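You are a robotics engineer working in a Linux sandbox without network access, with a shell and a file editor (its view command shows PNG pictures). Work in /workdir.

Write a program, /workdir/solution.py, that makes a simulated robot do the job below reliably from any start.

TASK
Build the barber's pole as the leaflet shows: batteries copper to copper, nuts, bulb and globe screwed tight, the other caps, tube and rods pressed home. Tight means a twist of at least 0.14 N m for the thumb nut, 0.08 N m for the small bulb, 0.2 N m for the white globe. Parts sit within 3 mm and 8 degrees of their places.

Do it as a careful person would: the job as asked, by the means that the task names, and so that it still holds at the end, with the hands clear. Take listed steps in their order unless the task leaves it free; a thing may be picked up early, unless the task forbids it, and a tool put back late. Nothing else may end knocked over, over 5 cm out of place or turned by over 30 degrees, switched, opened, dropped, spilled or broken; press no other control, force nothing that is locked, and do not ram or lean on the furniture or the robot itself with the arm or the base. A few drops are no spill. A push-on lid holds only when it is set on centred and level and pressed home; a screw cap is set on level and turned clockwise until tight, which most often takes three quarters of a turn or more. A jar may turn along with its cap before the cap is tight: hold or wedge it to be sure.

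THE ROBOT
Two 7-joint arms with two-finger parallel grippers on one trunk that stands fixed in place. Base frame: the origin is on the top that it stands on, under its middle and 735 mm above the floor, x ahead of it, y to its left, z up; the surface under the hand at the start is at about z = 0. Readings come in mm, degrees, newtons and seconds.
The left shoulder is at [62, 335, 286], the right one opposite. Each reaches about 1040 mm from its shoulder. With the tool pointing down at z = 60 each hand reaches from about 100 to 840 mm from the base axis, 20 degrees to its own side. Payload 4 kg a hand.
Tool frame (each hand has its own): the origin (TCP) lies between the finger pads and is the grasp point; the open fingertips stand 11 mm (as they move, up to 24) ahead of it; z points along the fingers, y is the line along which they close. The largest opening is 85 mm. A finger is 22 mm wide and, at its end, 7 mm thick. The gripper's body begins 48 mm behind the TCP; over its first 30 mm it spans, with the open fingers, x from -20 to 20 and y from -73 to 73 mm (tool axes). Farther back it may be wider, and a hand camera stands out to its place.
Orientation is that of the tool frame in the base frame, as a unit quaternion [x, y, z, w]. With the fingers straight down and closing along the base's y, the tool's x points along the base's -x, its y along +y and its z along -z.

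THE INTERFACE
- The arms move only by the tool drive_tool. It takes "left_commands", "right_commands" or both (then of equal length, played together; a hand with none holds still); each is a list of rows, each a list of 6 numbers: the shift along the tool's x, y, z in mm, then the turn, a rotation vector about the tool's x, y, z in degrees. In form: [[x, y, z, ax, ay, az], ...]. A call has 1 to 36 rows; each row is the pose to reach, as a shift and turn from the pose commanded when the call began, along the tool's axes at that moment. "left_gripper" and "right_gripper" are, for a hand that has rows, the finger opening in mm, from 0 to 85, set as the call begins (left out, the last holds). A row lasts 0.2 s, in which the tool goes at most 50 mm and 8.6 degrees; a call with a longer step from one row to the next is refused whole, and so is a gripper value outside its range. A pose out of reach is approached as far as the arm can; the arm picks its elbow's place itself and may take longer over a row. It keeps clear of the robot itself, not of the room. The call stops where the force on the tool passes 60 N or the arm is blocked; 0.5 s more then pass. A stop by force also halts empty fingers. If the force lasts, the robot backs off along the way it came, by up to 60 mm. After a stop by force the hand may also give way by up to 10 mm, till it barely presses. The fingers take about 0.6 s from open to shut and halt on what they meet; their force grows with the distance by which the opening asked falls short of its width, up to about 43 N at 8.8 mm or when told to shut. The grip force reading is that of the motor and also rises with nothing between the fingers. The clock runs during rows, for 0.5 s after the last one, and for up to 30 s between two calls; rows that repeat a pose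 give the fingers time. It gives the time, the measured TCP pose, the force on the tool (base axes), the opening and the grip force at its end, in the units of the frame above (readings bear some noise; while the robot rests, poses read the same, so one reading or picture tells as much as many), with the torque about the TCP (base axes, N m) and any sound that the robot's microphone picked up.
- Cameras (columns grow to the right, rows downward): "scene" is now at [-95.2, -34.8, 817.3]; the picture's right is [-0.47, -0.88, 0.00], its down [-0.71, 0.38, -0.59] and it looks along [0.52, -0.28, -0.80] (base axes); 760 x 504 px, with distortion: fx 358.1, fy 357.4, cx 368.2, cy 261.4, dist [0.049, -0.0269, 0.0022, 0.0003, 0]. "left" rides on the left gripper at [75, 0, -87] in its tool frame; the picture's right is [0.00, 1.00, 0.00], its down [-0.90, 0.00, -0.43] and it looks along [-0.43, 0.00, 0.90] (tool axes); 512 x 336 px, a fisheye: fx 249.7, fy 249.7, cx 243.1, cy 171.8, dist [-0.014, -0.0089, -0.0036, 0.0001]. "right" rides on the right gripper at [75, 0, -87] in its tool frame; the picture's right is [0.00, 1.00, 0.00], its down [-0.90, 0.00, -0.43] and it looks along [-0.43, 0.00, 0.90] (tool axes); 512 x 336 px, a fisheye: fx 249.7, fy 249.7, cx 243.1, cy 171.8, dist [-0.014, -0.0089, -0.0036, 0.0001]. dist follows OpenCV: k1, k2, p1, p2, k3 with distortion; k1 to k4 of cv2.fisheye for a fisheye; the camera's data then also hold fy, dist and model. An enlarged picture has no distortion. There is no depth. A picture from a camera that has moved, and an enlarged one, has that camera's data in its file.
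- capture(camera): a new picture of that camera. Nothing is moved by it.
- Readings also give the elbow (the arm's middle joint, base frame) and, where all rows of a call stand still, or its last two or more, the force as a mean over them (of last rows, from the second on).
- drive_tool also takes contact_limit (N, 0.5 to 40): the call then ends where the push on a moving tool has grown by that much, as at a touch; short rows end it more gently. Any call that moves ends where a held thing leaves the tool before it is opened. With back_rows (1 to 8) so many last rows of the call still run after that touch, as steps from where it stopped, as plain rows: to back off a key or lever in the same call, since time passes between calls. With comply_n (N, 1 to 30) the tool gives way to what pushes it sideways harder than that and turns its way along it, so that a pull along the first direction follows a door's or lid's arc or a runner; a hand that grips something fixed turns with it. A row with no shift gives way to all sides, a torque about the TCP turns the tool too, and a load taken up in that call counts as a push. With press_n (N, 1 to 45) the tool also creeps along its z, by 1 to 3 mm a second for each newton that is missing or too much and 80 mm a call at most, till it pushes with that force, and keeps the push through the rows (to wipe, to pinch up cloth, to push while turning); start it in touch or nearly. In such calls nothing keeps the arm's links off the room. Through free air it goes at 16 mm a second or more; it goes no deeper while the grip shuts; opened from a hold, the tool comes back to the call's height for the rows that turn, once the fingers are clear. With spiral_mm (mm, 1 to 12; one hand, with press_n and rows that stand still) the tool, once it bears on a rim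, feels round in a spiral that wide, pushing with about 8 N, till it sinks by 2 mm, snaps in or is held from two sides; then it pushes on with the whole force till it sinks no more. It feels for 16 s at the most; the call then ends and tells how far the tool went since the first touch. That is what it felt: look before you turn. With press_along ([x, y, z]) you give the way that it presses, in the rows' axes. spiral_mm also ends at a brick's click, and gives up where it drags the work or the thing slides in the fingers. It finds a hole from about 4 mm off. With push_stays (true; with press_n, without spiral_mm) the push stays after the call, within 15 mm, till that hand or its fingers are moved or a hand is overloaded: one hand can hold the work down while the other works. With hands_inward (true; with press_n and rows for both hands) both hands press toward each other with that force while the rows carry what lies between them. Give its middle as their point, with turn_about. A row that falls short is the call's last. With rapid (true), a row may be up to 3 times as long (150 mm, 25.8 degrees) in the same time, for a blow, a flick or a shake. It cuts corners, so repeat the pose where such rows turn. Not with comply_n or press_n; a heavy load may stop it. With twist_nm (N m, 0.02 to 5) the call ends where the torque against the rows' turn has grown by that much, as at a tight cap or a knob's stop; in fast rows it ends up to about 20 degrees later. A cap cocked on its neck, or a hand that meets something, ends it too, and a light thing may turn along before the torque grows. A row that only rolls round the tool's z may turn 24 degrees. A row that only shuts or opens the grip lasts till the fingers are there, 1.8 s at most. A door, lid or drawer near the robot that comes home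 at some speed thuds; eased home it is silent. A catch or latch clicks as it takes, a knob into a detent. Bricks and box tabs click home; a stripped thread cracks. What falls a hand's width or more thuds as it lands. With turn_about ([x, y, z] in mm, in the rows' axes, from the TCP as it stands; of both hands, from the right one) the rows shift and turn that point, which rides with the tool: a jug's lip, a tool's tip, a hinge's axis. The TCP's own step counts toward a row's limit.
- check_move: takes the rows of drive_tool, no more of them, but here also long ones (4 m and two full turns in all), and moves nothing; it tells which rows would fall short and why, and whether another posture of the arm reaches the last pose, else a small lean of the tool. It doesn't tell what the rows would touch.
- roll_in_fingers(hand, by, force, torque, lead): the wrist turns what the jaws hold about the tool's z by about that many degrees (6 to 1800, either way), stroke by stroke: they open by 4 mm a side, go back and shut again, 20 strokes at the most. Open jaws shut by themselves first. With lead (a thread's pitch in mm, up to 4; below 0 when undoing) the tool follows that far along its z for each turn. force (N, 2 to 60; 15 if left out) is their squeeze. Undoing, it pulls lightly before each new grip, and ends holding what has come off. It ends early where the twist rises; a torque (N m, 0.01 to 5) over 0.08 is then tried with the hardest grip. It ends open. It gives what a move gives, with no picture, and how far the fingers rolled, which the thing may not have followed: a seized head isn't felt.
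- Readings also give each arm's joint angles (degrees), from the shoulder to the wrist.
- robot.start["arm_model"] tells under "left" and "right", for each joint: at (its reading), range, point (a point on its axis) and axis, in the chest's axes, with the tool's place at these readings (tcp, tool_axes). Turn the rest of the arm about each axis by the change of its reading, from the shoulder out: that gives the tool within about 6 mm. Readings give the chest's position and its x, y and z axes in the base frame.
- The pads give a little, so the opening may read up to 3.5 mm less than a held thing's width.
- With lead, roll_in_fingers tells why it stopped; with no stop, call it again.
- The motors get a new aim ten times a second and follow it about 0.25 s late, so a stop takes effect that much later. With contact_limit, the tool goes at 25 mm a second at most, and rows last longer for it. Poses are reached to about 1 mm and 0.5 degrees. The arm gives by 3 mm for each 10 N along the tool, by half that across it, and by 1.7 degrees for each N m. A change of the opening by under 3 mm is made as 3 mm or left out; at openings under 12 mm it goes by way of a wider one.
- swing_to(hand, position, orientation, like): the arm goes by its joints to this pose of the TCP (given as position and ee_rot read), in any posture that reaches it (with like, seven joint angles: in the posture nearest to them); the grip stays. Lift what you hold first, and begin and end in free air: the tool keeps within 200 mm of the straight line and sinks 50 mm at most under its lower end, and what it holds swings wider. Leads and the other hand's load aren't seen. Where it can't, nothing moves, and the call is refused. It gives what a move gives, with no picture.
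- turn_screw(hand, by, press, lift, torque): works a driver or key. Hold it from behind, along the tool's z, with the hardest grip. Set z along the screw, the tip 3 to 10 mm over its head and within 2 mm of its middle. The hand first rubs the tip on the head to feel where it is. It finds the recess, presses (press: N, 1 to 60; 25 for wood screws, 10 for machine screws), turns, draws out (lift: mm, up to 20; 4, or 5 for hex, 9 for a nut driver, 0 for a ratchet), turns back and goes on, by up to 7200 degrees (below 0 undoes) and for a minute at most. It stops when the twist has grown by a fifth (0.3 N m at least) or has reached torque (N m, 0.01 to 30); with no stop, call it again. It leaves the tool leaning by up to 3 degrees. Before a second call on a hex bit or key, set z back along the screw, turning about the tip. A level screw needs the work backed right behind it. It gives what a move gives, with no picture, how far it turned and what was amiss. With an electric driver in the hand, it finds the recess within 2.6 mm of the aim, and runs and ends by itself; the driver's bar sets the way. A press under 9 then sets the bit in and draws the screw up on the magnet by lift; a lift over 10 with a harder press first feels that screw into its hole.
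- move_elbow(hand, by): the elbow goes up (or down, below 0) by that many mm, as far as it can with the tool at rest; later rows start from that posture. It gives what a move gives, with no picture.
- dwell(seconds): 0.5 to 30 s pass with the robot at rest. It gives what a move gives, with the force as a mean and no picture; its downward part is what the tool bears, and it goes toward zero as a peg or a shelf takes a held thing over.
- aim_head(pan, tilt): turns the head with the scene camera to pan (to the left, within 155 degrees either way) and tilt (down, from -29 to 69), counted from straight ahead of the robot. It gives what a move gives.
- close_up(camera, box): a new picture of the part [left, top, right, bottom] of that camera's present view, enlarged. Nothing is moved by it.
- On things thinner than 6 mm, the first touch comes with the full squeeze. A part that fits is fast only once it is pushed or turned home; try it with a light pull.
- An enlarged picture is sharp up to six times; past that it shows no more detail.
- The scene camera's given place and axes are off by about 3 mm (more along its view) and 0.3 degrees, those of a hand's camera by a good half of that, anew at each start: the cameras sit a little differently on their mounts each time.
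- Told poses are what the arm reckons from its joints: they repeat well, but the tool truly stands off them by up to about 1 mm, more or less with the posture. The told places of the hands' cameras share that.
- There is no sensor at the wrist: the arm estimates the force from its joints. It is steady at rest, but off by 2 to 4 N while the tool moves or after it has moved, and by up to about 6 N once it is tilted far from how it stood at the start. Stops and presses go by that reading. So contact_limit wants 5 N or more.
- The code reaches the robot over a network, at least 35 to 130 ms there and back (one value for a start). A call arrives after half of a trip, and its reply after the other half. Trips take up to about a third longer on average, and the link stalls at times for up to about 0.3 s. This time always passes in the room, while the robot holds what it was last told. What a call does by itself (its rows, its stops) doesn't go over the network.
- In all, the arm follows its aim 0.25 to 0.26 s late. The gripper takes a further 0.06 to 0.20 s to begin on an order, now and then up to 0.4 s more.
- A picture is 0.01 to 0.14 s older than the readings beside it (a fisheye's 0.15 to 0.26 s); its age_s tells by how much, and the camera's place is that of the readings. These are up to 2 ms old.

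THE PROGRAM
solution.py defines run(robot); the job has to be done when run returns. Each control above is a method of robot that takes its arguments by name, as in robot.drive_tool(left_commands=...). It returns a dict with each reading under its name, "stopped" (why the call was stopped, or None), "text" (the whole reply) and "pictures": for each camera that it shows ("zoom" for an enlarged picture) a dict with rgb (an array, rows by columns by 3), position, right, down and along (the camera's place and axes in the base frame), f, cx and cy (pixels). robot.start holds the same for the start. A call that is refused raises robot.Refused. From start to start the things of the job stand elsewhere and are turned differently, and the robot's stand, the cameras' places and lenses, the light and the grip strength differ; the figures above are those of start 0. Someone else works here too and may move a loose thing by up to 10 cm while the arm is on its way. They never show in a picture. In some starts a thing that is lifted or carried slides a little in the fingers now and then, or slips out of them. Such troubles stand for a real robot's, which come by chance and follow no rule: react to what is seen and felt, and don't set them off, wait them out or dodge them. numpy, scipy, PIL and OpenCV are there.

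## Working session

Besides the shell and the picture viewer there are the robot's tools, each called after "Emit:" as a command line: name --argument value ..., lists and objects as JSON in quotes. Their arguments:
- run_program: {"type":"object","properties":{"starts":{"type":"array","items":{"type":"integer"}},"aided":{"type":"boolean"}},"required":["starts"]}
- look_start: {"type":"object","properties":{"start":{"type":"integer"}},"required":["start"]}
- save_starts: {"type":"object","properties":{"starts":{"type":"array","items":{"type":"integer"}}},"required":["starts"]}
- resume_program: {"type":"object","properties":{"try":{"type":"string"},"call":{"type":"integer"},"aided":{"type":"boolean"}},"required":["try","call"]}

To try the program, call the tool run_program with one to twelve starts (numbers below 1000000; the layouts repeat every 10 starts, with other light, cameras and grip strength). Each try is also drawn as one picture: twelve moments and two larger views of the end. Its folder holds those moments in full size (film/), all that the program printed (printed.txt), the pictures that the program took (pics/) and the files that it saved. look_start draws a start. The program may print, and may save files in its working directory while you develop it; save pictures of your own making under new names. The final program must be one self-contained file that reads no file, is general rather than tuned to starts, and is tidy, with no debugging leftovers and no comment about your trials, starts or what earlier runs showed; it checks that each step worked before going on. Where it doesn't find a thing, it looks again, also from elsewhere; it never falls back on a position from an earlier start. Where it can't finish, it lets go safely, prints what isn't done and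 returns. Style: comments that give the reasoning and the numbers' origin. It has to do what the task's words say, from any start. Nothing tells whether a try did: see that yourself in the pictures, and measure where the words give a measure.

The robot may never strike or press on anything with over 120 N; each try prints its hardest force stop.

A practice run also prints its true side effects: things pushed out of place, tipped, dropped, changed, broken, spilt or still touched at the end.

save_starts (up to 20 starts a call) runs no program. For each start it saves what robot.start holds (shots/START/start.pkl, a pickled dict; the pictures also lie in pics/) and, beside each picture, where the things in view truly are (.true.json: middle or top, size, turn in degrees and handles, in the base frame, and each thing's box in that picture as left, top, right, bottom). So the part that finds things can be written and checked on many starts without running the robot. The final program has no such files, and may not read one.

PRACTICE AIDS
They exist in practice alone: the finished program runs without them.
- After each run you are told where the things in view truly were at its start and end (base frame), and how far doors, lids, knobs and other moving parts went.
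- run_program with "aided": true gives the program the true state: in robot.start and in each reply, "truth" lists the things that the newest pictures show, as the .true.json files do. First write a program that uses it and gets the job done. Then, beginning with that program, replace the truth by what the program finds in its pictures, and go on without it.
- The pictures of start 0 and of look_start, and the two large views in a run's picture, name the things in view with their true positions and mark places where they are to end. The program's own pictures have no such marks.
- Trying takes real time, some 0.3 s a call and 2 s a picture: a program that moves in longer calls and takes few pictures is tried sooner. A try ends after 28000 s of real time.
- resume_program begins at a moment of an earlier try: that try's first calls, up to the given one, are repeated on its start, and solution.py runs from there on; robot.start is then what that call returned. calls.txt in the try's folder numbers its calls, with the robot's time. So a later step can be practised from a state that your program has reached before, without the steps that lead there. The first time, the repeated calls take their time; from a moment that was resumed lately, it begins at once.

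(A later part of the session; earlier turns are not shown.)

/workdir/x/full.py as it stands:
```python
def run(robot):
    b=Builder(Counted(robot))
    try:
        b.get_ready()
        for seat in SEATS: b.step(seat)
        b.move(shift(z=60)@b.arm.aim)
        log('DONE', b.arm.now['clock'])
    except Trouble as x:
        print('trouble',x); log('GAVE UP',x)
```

View /tmp/m.png

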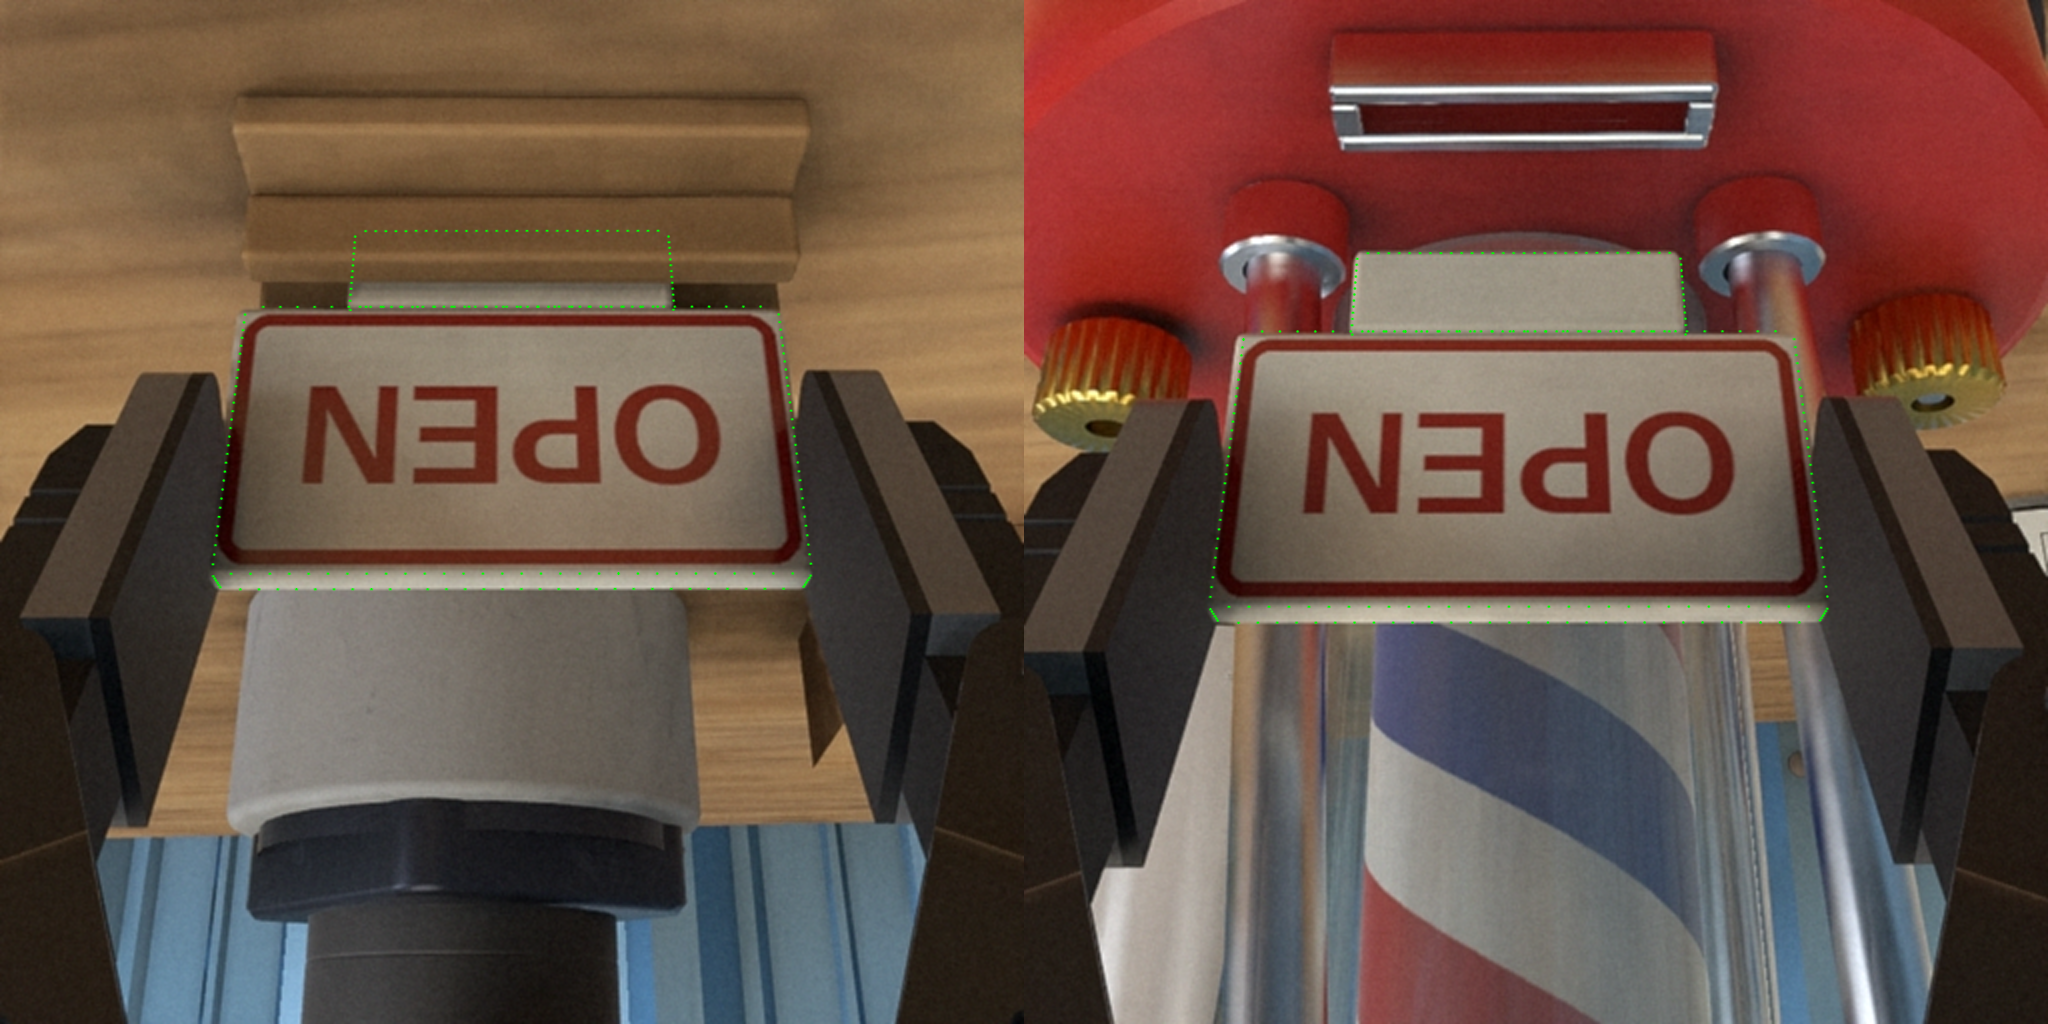

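```bash
cd /workdir; wc -l src/*.py dev/*.py x/full.py; cat src/a_base.py src/b_arm.py
```

```text
    62 src/a_base.py
   175 src/b_arm.py
   124 src/c_shapes.py
   140 src/d_parts.py
   271 src/e_vision.py
    22 src/f_eyes.py
   162 src/g_room.py
   158 src/h_find.py
   259 src/i_build.py
    19 dev/S.py
    25 dev/circ.py
    63 dev/fake.py
    28 dev/leaf.py
    82 dev/lib0.py
    42 dev/meas.py
    12 dev/mont.py
    25 dev/rz.py
     6 dev/sub.py
     9 dev/t1.py
    18 dev/t10.py
     7 dev/t11.py
    13 dev/t12.py
    19 dev/t13.py
    28 dev/t14.py
    12 dev/t15.py
    11 dev/t16.py
    11 dev/t17.py
     6 dev/t18.py
    18 dev/t19.py
    19 dev/t2.py
    11 dev/t20.py
    13 dev/t21.py
    18 dev/t22.py
    48 dev/t23.py
    21 dev/t24.py
    25 dev/t3.py
    42 dev/t4.py
    10 dev/t5.py
    13 dev/t6.py
    19 dev/t7.py
    14 dev/t8.py
     9 dev/t9.py
    24 dev/xlib.py
     9 x/full.py
  2122 total
"""Builds the barber's pole from its kit with the right arm.

Lengths are mm, angles degrees, forces N.  A pose is a 4 x 4 matrix in the base frame.
Every part has its own frame: the origin under its middle, z up as it stands on the table.
"""
import copy
import itertools
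import math

import cv2
import numpy as np
from scipy.optimize import least_squares
from scipy.spatial.transform import Rotation


class Trouble(Exception):
    """A step did not work out."""


# ----------------------------------------------------------------------------- poses

def shift(x=0.0, y=0.0, z=0.0):
    T = np.eye(4)
    T[:3, 3] = x, y, z
    return T


def turn(x=0.0, y=0.0, z=0.0):
    """A pose that only turns, by this rotation vector."""
    T = np.eye(4)
    T[:3, :3] = Rotation.from_rotvec([x, y, z], degrees=True).as_matrix()
    return T


def upright(x, y, z=0.0, yaw=0.0):
    return shift(x, y, z) @ turn(z=yaw)


def carry(T, points):
    return np.asarray(points, float) @ T[:3, :3].T + T[:3, 3]


def rotvec(T):
    return Rotation.from_matrix(T[:3, :3]).as_rotvec(degrees=True)


def yaw_of(T):
    return math.degrees(math.atan2(T[1, 0], T[0, 0]))


def wrap(angle, period=360.0):
    return (angle + period / 2) % period - period / 2


def apart(A, B):
    """Distance between two poses, seen from above."""
    return float(np.linalg.norm(A[:2, 3] - B[:2, 3]))


inv = np.linalg.inv
DOWN = turn(y=180)      # fingers straight down, the hand camera looking along the base's x


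# ----------------------------------------------------------------------------- the arm

SHOULDER = np.array([62.0, -335.0, 286.0])
WRIST_BACK = 310.0      # TCP to the wrist's bend, from arm_model
ARM_SPAN = 735.0        # upper arm and forearm, from arm_model
CAMERA_PITCH = 25.5     # the hand camera looks inward by asin(0.43)
CAMERA = shift(75, 0, -87) @ turn(y=-CAMERA_PITCH) @ turn(z=90)     # its axes: right, down, along


def bearing(T):
    """Direction from the shoulder to the wrist of a tool pose."""
    wrist = carry(T, [0, 0, -WRIST_BACK]) - SHOULDER
    return math.degrees(math.atan2(wrist[1], wrist[0]))


def tilt_and_yaw(T):
    """Splits a tool pose into a level rotation vector that leans it, and its yaw."""
    axis = np.cross([0, 0, -1.0], T[:3, 2])
    sine = np.linalg.norm(axis)
    tilt = axis / max(sine, 1e-9) * math.degrees(math.atan2(sine, -T[2, 2]))
    return tilt, yaw_of(turn(*-tilt) @ T @ DOWN)


def wrist_roll(T):
    """About what the last joint reads at this pose: with the elbow up it is the yaw counted
    from the arm's bearing, less 170 degrees."""
    return wrap(tilt_and_yaw(T)[1] - bearing(T) - 170)


def reachable(T, spare=1.0):
    """Whether the arm takes this pose with its elbow up and its joints off their ends.  Poses to
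    work at keep the whole spare; poses on the way may use it up."""
    to_wrist = carry(T, [0, 0, -WRIST_BACK]) - SHOULDER
    span = np.linalg.norm(to_wrist)
    if not 230 + 15 * spare < span < ARM_SPAN - 4 - 10 * spare or abs(wrist_roll(T)) > 160 - 15 * spare:
        return False
    # The forearm (314 mm) dips under the line to the wrist by the angle of the arm's triangle.
    dip = math.acos((span ** 2 + 314 ** 2 - 421 ** 2) / (2 * span * 314))
    slope = math.asin(to_wrist[2] / span) - dip
    out = to_wrist[:2] / np.linalg.norm(to_wrist[:2])
    forearm = np.r_[out * math.cos(slope), math.sin(slope)]
    return math.degrees(math.acos(forearm @ T[:3, 2])) < 115 - 5 * spare     # the wrist bends 117 at most


def tip_reach(opening):
    """How far the fingertips stand ahead of the TCP: they swing on links of 57 mm."""
    return math.sqrt(57.15 ** 2 - (opening / 2 - 4.9) ** 2) - 32.0


def line(start, goal, step):
    """Poses from start to goal, gentle at both ends.  The yaw goes the way round that the
    last joint allows."""
    tilt0, yaw0 = tilt_and_yaw(start)
    tilt1, yaw1 = tilt_and_yaw(goal)
    about = wrist_roll(goal) - wrist_roll(start) + bearing(goal) - bearing(start)
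    swing = about + wrap(yaw1 - yaw0 - about)
    way = goal[:3, 3] - start[:3, 3]
    rows = max(np.linalg.norm(way) / step, math.hypot(swing, np.linalg.norm(tilt1 - tilt0)) / 8)
    speeds = np.ones(1 if rows < 0.3 else math.ceil(rows + 1))
    speeds[[0, -1]] = 0.5
    return [shift(*(start[:3, 3] + s * way)) @ turn(*(tilt0 + s * (tilt1 - tilt0)))
            @ turn(z=yaw0 + s * swing) @ DOWN for s in np.cumsum(speeds) / speeds.sum()]


def rows_from(start, poses):
    return [np.r_[T[:3, 3], rotvec(T)].tolist() for T in inv(start) @ np.array(poses)]


def camera_at(point, yaw, lean=0.0):
    """The tool pose that puts the hand camera at this point."""
    tool = turn(z=yaw) @ DOWN @ turn(y=lean)
    return shift(*(point - (tool @ CAMERA)[:3, 3])) @ tool


class Arm:
    """The right arm, moved by poses in the base frame."""

    def __init__(self, robot):
        self.robot = robot
        self.now = robot.start
        self.midline = 0.0          # how far the fingers truly meet beside the told TCP, along its y
        self.gauged = 0
        self.aim = self.pose        # the pose last commanded, from which rows count
        self.heard = ""

    def call(self, name, **arguments):
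        self.now = getattr(self.robot, name)(**arguments)
        self.aim = self.pose
        self.heard += " " + str(self.now.get("heard", ""))
        return self.now["stopped"]

    def pose_of(self, hand):
        T = shift(*self.now[hand + "_position"])
        T[:3, :3] = Rotation.from_quat(self.now[hand + "_ee_rot"]).as_matrix()
        return T

    @property
    def pose(self):
        return self.pose_of("right") @ shift(y=self.midline)

    @property
    def opening(self):
        return self.now["right_grip_width"]

    @property
    def force(self):
        return np.array(self.now["right_contact_force"])

    def gauge(self, y):
        """Takes in that a part between the fingers was seen at this y: up to 2 mm, the same all
        through a job.  Returns by how much the tool's frame has been shifted for it."""
        self.gauged += 1
        self.midline += y / self.gauged
        self.aim = self.aim @ shift(y=y / self.gauged)
        return y / self.gauged

    def play(self, poses, grip=None, **options):
        """One call through these poses.  Returns why it was stopped, or None."""
        if grip is not None:
            options["right_gripper"] = float(np.clip(grip, 0, 85))
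        told = shift(y=-self.midline)
        stopped = self.call("drive_tool", right_commands=rows_from(self.aim @ told, np.array(poses) @ told), **options)
        if not stopped and "press_n" not in options and "comply_n" not in options:
            # The arm ends 0.3 mm off its aim at random, and the aim that rows add up to drifts
            # as much: the middle of the two is the best guess.
            off = inv(poses[-1]) @ self.pose
            if np.linalg.norm(off[:3, 3]) < 3:
                self.aim = poses[-1] @ shift(*off[:3, 3] / 2) @ turn(*rotvec(off) / 2)
        return stopped

    def go(self, *goals, step=45.0, grip=None, **options):
        """Straight lines through the goals.  Returns why it was stopped, or None."""
        poses, at = [], self.aim
        for goal in goals:
            poses += line(at, goal, step)
            at = goal
        while poses:
            back = inv(self.aim)
            count = len(list(itertools.takewhile(
                lambda T: np.linalg.norm(rotvec(back @ T)) < 165, poses[:36])))
            stopped = self.play(poses[:count], grip=grip, **options)
            if stopped:
                return stopped
            poses, grip = poses[count:], None
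            if poses:       # the arm has stopped a little off the line: rejoin it
                poses = line(self.aim, poses[0], step) + poses[1:]
        return None

    def roll(self, angle, place, grip=None, pitch=0.0):
        """Turns about the tool's axis at this place, clockwise as seen from above, following a
        thread of this pitch.  Three still rows first give the fingers time."""
        x, y, z = carry(inv(self.aim), place)
        angles = np.r_[0, 0, np.linspace(0, angle, math.ceil(abs(angle) / 23.5) + 1)]
        return self.call("drive_tool", right_commands=[[x, y, z + pitch * a / 360, 0, 0, a] for a in angles.tolist()],
                         turn_about=[0, self.midline, 0], **({} if grip is None else {"right_gripper": grip}))

    def swing(self, goal):
        """Goes by the joints to this pose, into the elbow-up posture that all planning assumes."""
        like = [bearing(goal), 15, 0, 72, 0, 70, wrist_roll(goal)]
        return self.call("swing_to", hand="right", position=goal[:3, 3].tolist(), like=like,
                         orientation=Rotation.from_matrix(goal[:3, :3]).as_quat().tolist())

    def park_left(self):
        """The left arm is not needed.  It goes out to its own side, straight across and with
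        its last joint turned away from its end."""
        start = self.pose_of("left")
        way = np.array([330, 720, 380]) - start[:3, 3]
        steps = np.linspace(0, 1, 25)[1:]
        self.call("drive_tool", left_commands=rows_from(start, [shift(*(s * way)) @ start @ turn(z=-70 * s) for s in steps]))

    def fingers(self, opening):
        self.play([self.aim], grip=opening)
        return self.opening
```

```bash
cd /workdir; cat src/c_shapes.py src/d_parts.py
```

```text
# ----------------------------------------------------------------------------- shapes

class Body:
    def moved(self, by):
        body = copy.copy(self)
        body.at, body.middle = by @ self.at, carry(by, self.middle)
        return body


class Lathe(Body):
    """A turned body.  The profile is a closed line of (radius, height) that runs out along
    the underside, up the outside and back in."""

    def __init__(self, profile, at=None):
        self.profile = np.array(profile, float)
        self.at = np.eye(4) if at is None else at
        self.low = self.profile[:, 1].min()
        self.middle = carry(self.at, [0, 0, self.profile[:, 1].mean()])
        cells = np.round((self.profile - [0, self.low]) * 8).astype(np.int32) + 1
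        self.section = cv2.fillPoly(np.zeros(cells.max(0)[::-1] + 2, np.uint8), [cells], 1)

    def inside(self, points):
        local = carry(inv(self.at), points)
        rows, columns = self.section.shape
        row = np.clip((local[..., 2] - self.low) * 8 + 1.5, 0, rows - 1).astype(int)
        column = np.minimum(np.hypot(local[..., 0], local[..., 1]) * 8 + 1.5, columns - 1).astype(int)
        return self.section[row, column] > 0

    def surface(self, spacing):
        """Points all over it."""
        rings = np.vstack([np.linspace(a, b, math.ceil(np.linalg.norm(b - a) / spacing), endpoint=False)
                           for a, b in zip(self.profile, np.roll(self.profile, -1, 0))])
        return carry(self.at, [(r * math.cos(a), r * math.sin(a), z) for r, z in rings
                               for a in np.linspace(0, 2 * np.pi, math.ceil(6.3 * r / spacing) + 3, endpoint=False)])

    def edges(self, eye, spacing):
        """Points and directions of its corners and of its outline as seen from the eye."""
        eye = carry(inv(self.at), eye)
        sides = np.roll(self.profile, -1, 0) - self.profile
        normals = sides[:, ::-1] * [1, -1] / np.linalg.norm(sides, axis=1)[:, None]
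        found = []
        for (r, z), side, normal, before in zip(self.profile, sides, normals, np.roll(normals, 1, 0)):
            if r > 0:
                angle = np.linspace(0, 2 * np.pi, int(np.clip(6.3 * r / spacing, 12, 90)), endpoint=False)
                c, s = np.cos(angle), np.sin(angle)
                sight = np.c_[eye[0] * c + eye[1] * s - r, np.full(len(c), eye[2] - z)]
                front, front_before = sight @ normal > 0, sight @ before > 0
                sharp = normal @ before < 0.87      # a bend under 30 degrees shows no line
                shown = (front != front_before) | (sharp & front)
                found.append(np.c_[r * c, r * s, z + 0 * c, -s, c, 0 * c][shown])
            lean = normal[0] * math.hypot(eye[0], eye[1])
            grazing = (normal[0] * r - normal[1] * (eye[2] - z)) / lean if lean > 1e-6 else 2
            if abs(grazing) < 1:
                count = int(np.clip(np.linalg.norm(side) / spacing, 1, 30))
                along = [r, z] + np.outer((np.arange(count) + 0.5) / count, side)
                for sign in (-1, 1):
                    angle = math.atan2(eye[1], eye[0]) + sign * math.acos(grazing)
                    lift = np.array([[math.cos(angle), math.sin(angle), 0], [0, 0, 1]])
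                    found.append(np.c_[along @ lift, np.tile(side @ lift, (count, 1))])
        found = np.vstack(found)
        return carry(self.at, found[:, :3]), found[:, 3:] @ self.at[:3, :3].T


class Block(Body):
    """A box, given by two opposite corners."""

    def __init__(self, low, high, at=None):
        self.corners = np.array([low, high], float)
        self.at = np.eye(4) if at is None else at
        self.middle = carry(self.at, self.corners.mean(axis=0))

    def inside(self, points):
        local = carry(inv(self.at), points)
        return np.all((local > self.corners[0]) & (local < self.corners[1]), axis=-1)

    def surface(self, spacing):
        ticks = [np.linspace(low, high, math.ceil((high - low) / spacing) + 1) for low, high in self.corners.T]
        return carry(self.at, list(itertools.product(*ticks)))

    def edges(self, eye, spacing):
        eye = carry(inv(self.at), eye)
        front = [eye < self.corners[0], eye > self.corners[1]]
        found = [np.zeros((0, 6))]
        for axis, i, j in itertools.product(range(3), (0, 1), (0, 1)):
            a, b = (axis + 1) % 3, (axis + 2) % 3
            low, high = self.corners[:, axis]
            if front[i][a] or front[j][b]:
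                count = int(np.clip((high - low) / spacing, 1, 30))
                edge = np.zeros((count, 6))
                edge[:, axis] = low + (high - low) * (np.arange(count) + 1) / (count + 1)
                edge[:, a], edge[:, b], edge[:, 3 + axis] = self.corners[i, a], self.corners[j, b], 1
                found.append(edge)
        found = np.vstack(found)
        return carry(self.at, found[:, :3]), found[:, 3:] @ self.at[:3, :3].T


def post(radius, low, high, x=0.0, y=0.0, bore=0.0):
    return Lathe([(bore, low), (radius, low), (radius, high), (bore, high)], shift(x, y))


def hidden(points, eye, bodies):
    """Which points lie behind one of the bodies.  The first 1.5 mm of a ray are left out, as
    it sets out from a surface; its steps grow, since only near things are thin."""
    toward = eye - points
    toward /= np.linalg.norm(toward, axis=1)[:, None]
    rays = points[:, None] + toward[:, None] * np.geomspace(1.5, 120, 40)[:, None]
    behind = np.zeros(len(points), bool)
    for body in bodies:
        behind |= body.inside(rays).any(axis=1)
    return behind


def seen_edges(bodies, eye, spacing, screens=()):
    """The edges of the bodies that neither they nor the screens hide from the eye."""
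    points, directions = map(np.vstack, zip(*(body.edges(eye, spacing) for body in bodies)))
    directions /= np.linalg.norm(directions, axis=1)[:, None]
    # Set out from just beside the edge, on either side: an outline is hidden on one side only.
    beside = np.cross(directions, eye - points)
    beside *= 0.3 / (np.linalg.norm(beside, axis=1)[:, None] + 1e-9)
    everything = list(bodies) + list(screens)
    shown = ~(hidden(points + beside, eye, everything) & hidden(points - beside, eye, everything))
    return points[shown], directions[shown]


# ----------------------------------------------------------------------------- the kit
# Shapes were measured in enlarged pictures of the parts, to about 0.3 mm.

def band(inner, outer, z):
    """Points that cover a ring."""
    return np.array([(r * math.cos(a), r * math.sin(a), z) for r in np.linspace(inner, outer, 3)
                     for a in np.linspace(0, 2 * np.pi, 20, endpoint=False)])


def strip(x0, x1, y0, y1, z):
    return np.array([(x, y, z) for x in np.linspace(x0, x1, 8) for y in np.linspace(y0, y1, 4)])


class Part:
    """bodies: its shape, the main body first.  level: the height of its plainest outline from
    above.  patches: its colours.  period: the turn after which it looks the same (0: any).
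    rest: how high it stands over the table as laid out."""

    def __init__(self, name, bodies, level, patches, period=0, rest=0.0, is_round=True):
        self.name, self.bodies, self.patches = name, bodies, patches
        self.level, self.period, self.rest, self.round = level + rest, period, rest, is_round
        points, directions = seen_edges(bodies[:1] if is_round else bodies, np.array([0, 0, 2000.0]), 1.5)
        near = (abs(points[:, 2] - level) < 14) & (abs(directions[:, 2]) < 0.5)
        self.outline = points[near], directions[near]
        self.radius = np.hypot(*points[:, :2].T).max()
        self.cloud = np.vstack([body.surface(9) for body in bodies])
        self.box = self.cloud.min(axis=0), self.cloud.max(axis=0)
        self.height = self.box[1][2]


STUD_X, BAY_Y, SOCKET_XY, PIN_Y, SLOT_Y = 64.0, 42.0, 32.5, 64.0, -64.0
FLOOR_Z, DECK_Z = 12.0, 32.7        # the tops of the foot's plate and of the cover
CORNERS = [(x * SOCKET_XY, y * SOCKET_XY) for x, y in ((1, 1), (-1, 1), (-1, -1), (1, -1))]

FOOT = Part("iron foot", [Lathe([(0, 0), (88, 0), (88, 10), (86, FLOOR_Z), (0, FLOOR_Z)])]
            + [Lathe([(0, 12), (7, 12), (7, 42), (3, 42), (3, 57.5), (2, 59), (0, 59)], shift(x)) for x in (-STUD_X, STUD_X)]
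            + [Block((x - 1.3, y - 7, 12), (x + 1.3, y + 7, 29.5)) for x in (-27, 27) for y in (-BAY_Y, BAY_Y)],
            12, [("dark", band(20, 80, 12))], period=180)
COVER = Part("red cover", [Lathe([(5.6, 30), (85, 0), (85, 28), (84, 31), (81, DECK_Z), (26, DECK_Z), (26, 46),
                                  (23, 46), (23, DECK_Z), (5.6, DECK_Z)])]
             + [post(8.3, DECK_Z, 42, x, y, bore=5.2) for x, y in CORNERS]
             + [post(3.8, DECK_Z - 0.1, DECK_Z + 0.1, x) for x in (-STUD_X, STUD_X)] + [post(2.1, DECK_Z, 42, 0, PIN_Y)]
             + [Block((-21.5, SLOT_Y + y - 1.3, DECK_Z), (21.5, SLOT_Y + y + 1.3, 42)) for y in (-4.3, 4.3)],
             DECK_Z, [("red", band(56, 78, DECK_Z))], period=360)
BATTERY = Part("battery", [Lathe([(0, -25), (12, -25), (12.9, -24), (12.9, 8.5), (13, 8.5), (13, 22.5), (12, 23.5), (3, 23.5), (3, 25), (0, 25)], shift(z=13) @ turn(y=90))], 13,
               [("blue", strip(-20, 4, -9, 9, 20)), ("copper", strip(12, 21, -9, 9, 20))], period=360, rest=6, is_round=False)
MOTOR = Part("motor", [Lathe([(0, 12), (16.5, 12), (16.5, 21.5), (16, 22), (5, 22), (5, 24), (3, 24), (3, 46.5), (2, 48), (0, 48)]),
                       Block((-19.8, -16.8, 0.6), (19.8, 16.8, 11.4))],
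             22, [("grey", band(7, 14, 22))], period=180)
NUT = Part("thumb nut", [post(10.5, 0, 14, bore=3.4)], 14, [("brass gleam", band(5.5, 8.5, 14)), ("hole", band(0, 0.8, 14))])
KNOB = Part("switch cap", [Lathe([(0, 0), (10, 0), (10, 15), (9.4, 16), (0, 16)])], 15, [("dark", band(0, 7, 16)), ("wood", band(17, 19, 0))])
DISC = Part("drive disc", [Lathe([(0, 0), (21.5, 0), (21.5, 4), (18.6, 4), (18.6, 8), (16.6, 10), (8, 10), (8, 29), (7.3, 30), (0, 30)])], 4,
            [("dark", band(3, 16, 12))])
DRUM = Part("striped drum", [post(21.2, 0, 140, bore=19)], 140, [("white", band(19.7, 20.3, 140))])
TUBE = Part("clear tube", [post(29.4, 0, 160, bore=26.7)], 160, [("glass", band(27.8, 28.7, 160))])
ROD = Part("guard rod", [Lathe([(0, 0), (5, 0), (5, 160), (3.5, 160), (3.5, 169), (1.5, 172), (0, 172)])], 160,
           [("steel", band(1, 4, 163)), ("wood", band(10, 13, 160))], rest=6)
PLATE = Part("blue top plate", [Lathe([(0, 0), (26.5, 0), (26.5, 7), (56, 7), (56, 10.5), (55, 12), (25.5, 12), (25.5, 23.5), (18.3, 23.5), (18.3, 32.3),
                                       (13.5, 32.3), (13.5, 12), (0, 12)])]
             + [post(4.3, 11.9, 12.1, x, y) for x, y in CORNERS], 12, [("blue", band(32, 52, 12))], period=90)
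HOLDER = Part("lamp holder", [Lathe([(0, 0), (13, 0), (13, 32), (12.4, 32.8), (7.1, 32.8), (7.1, 21.5), (0, 21.5)])], 32, [("white", band(8.5, 11.5, 33))])
BULB = Part("bulb", [Lathe([(0, 0), (6.5, 0), (6.5, 12), (11.6, 21), (11.5, 36), (4, 44), (0, 44)])], 33,
            [("yellow", band(1, 9, 40))], rest=3)
GLOBE = Part("white globe", [Lathe([(0, 0), (22.7, 0)] + [(30.1 * math.cos(a), 31 + 30.1 * math.sin(a)) for a in np.radians(np.arange(-41, 86, 14))]
                                   + [(3, 61.1), (3, 67.5), (2.1, 69), (0, 69)])], 31, [("white", band(10, 22, 52))])
FINIAL = Part("brass finial", [Lathe([(0, 0), (7, 0), (7, 7.5), (5, 10.5), (8.9, 15), (8.9, 19.5), (1, 27.8), (0, 27.8)])], 19,
              [("brass", band(1, 7, 22))])
SIGN = Part("sign", [Block((-30, -2.5, 10), (30, 2.5, 40))], 40, [("white", strip(-26, 26, -0.8, 0.8, 40)), ("wood", band(38, 42, 20))],
            period=180, rest=5.5, is_round=False)

KIT = {FOOT: 1, BATTERY: 2, MOTOR: 1, COVER: 1, NUT: 2, KNOB: 1, DISC: 1, DRUM: 1, TUBE: 1, ROD: 4,
       PLATE: 1, HOLDER: 1, BULB: 1, GLOBE: 1, FINIAL: 1, SIGN: 1}


class Hold:
    """How a part is taken.  tips: the height on the part down to which the fingertips go.
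    width: the part's width there.  yaws: the tool's yaws on the part (None: any).  squeeze:
    by how much the fingers are told to shut past the width (None: all the way).  draw: how
    deep it stands in its wooden holder.  aside: how far from the middle of the pads it lies."""

    def __init__(self, tips, width, yaws=None, squeeze=None, spare=14.0, draw=0.0, aside=0.0):
        self.tips, self.width, self.yaws, self.draw, self.aside = tips, width, yaws, draw, aside
        self.shut = 0.0 if squeeze is None else width - squeeze
        self.open = width + spare


HOLDS = {
    BATTERY: Hold(5, 25.8, (0, 180), spare=10),         # the other battery lies 26 mm off
    MOTOR: Hold(13, 33, (90, 270)),                     # the fingers stay clear of the batteries
    COVER: Hold(DECK_Z + 2, 52, (0, 90, 180, 270)),     # by its ring, between the sockets
    NUT: Hold(2.5, 20.5),
    KNOB: Hold(3, 19.5),
    DISC: Hold(14, 16),                                 # the fingertips stay over the cover's ring
    DRUM: Hold(108, 42, squeeze=4),                     # card
    TUBE: Hold(128, 58.8),
    ROD: Hold(133, 10, spare=10, draw=28, aside=-4),    # aside, as the fingers pass close by the tube
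    PLATE: Hold(14, 51, (0, 90, 180, 270)),             # by its lower boss, between the rods' tips
    HOLDER: Hold(23, 26),                               # the rest of it goes into the plate
    BULB: Hold(19, 23, draw=12),
    GLOBE: Hold(19, 60, spare=16),
    FINIAL: Hold(7, 17.8),
    SIGN: Hold(20, 60, (90, 270), spare=12, draw=12),
}


class Seat:
    """Where a part goes: at place on its support.  rim: how high over its place it stands if it
    misses.  clear: how high it has to be brought in.  snaps: it is a push fit.  thread: its
    pitch, the turns that it takes, and the twist in N m to which it is tightened.  marks: what
    the place is found by, if not by the support's own shape."""

    def __init__(self, part, support, place, rim, clear=0.0, rests=0.0, snaps=False, thread=None, marks=None):
        self.part, self.support, self.place, self.snaps, self.thread = part, support, place, snaps, thread
        self.rim, self.clear, self.marks = rim, max(rim, clear), marks
        self.rests = rests or (thread[0] * thread[1] if thread else 1.0 if snaps else 0.0)


CAGE = [post(29.4, DECK_Z + 150, DECK_Z + 160, bore=26.7)] + [
    Lathe(ROD.bodies[0].profile, shift(x, y, DECK_Z)) for x, y in CORNERS]

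# The leaflet's steps.  The bay at +y has its copper contact at +x, and so has a battery its copper end.
SEATS = [
    *(Seat(BATTERY, FOOT, turn(z=yaw) @ shift(0, BAY_Y, FLOOR_Z), 18) for yaw in (180, 0)),
    Seat(MOTOR, FOOT, shift(z=FLOOR_Z), 7),
    Seat(COVER, FOOT, shift(z=13.3), 17, clear=47, marks=FOOT.bodies[1:3]),
    *(Seat(NUT, FOOT, shift(x, 0, 46), 13, thread=(1.0, 6.05, 0.2), marks=[stud])
      for x, stud in zip((-STUD_X, STUD_X), FOOT.bodies[1:3])),
    Seat(KNOB, COVER, shift(0, PIN_Y, DECK_Z), 10, snaps=True, marks=COVER.bodies[7:8]),
    Seat(DISC, MOTOR, shift(z=39), 9, snaps=True, marks=MOTOR.bodies[:1]),
    Seat(DRUM, DISC, shift(z=4), 6, clear=26, marks=DISC.bodies),
    Seat(TUBE, COVER, shift(z=DECK_Z), 14, clear=150, snaps=True, marks=COVER.bodies[1:5]),
    *(Seat(ROD, COVER, shift(x, y, DECK_Z), 10, snaps=True) for x, y in CORNERS),
    Seat(PLATE, COVER, shift(z=DECK_Z + 153), 12, clear=19, snaps=True, marks=CAGE),
    Seat(HOLDER, PLATE, shift(z=12), 21, rests=13, snaps=True),
    Seat(BULB, HOLDER, shift(z=21.5), 12, thread=(2.8, 2.0, 0.13), marks=HOLDER.bodies),
    Seat(GLOBE, PLATE, shift(z=24), 9, clear=55, thread=(3.0, 2.0, 0.3)),
    Seat(FINIAL, GLOBE, shift(z=61), 8, snaps=True, marks=GLOBE.bodies),
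    Seat(SIGN, COVER, shift(0, SLOT_Y, DECK_Z), 10, marks=COVER.bodies[8:]),
]
```

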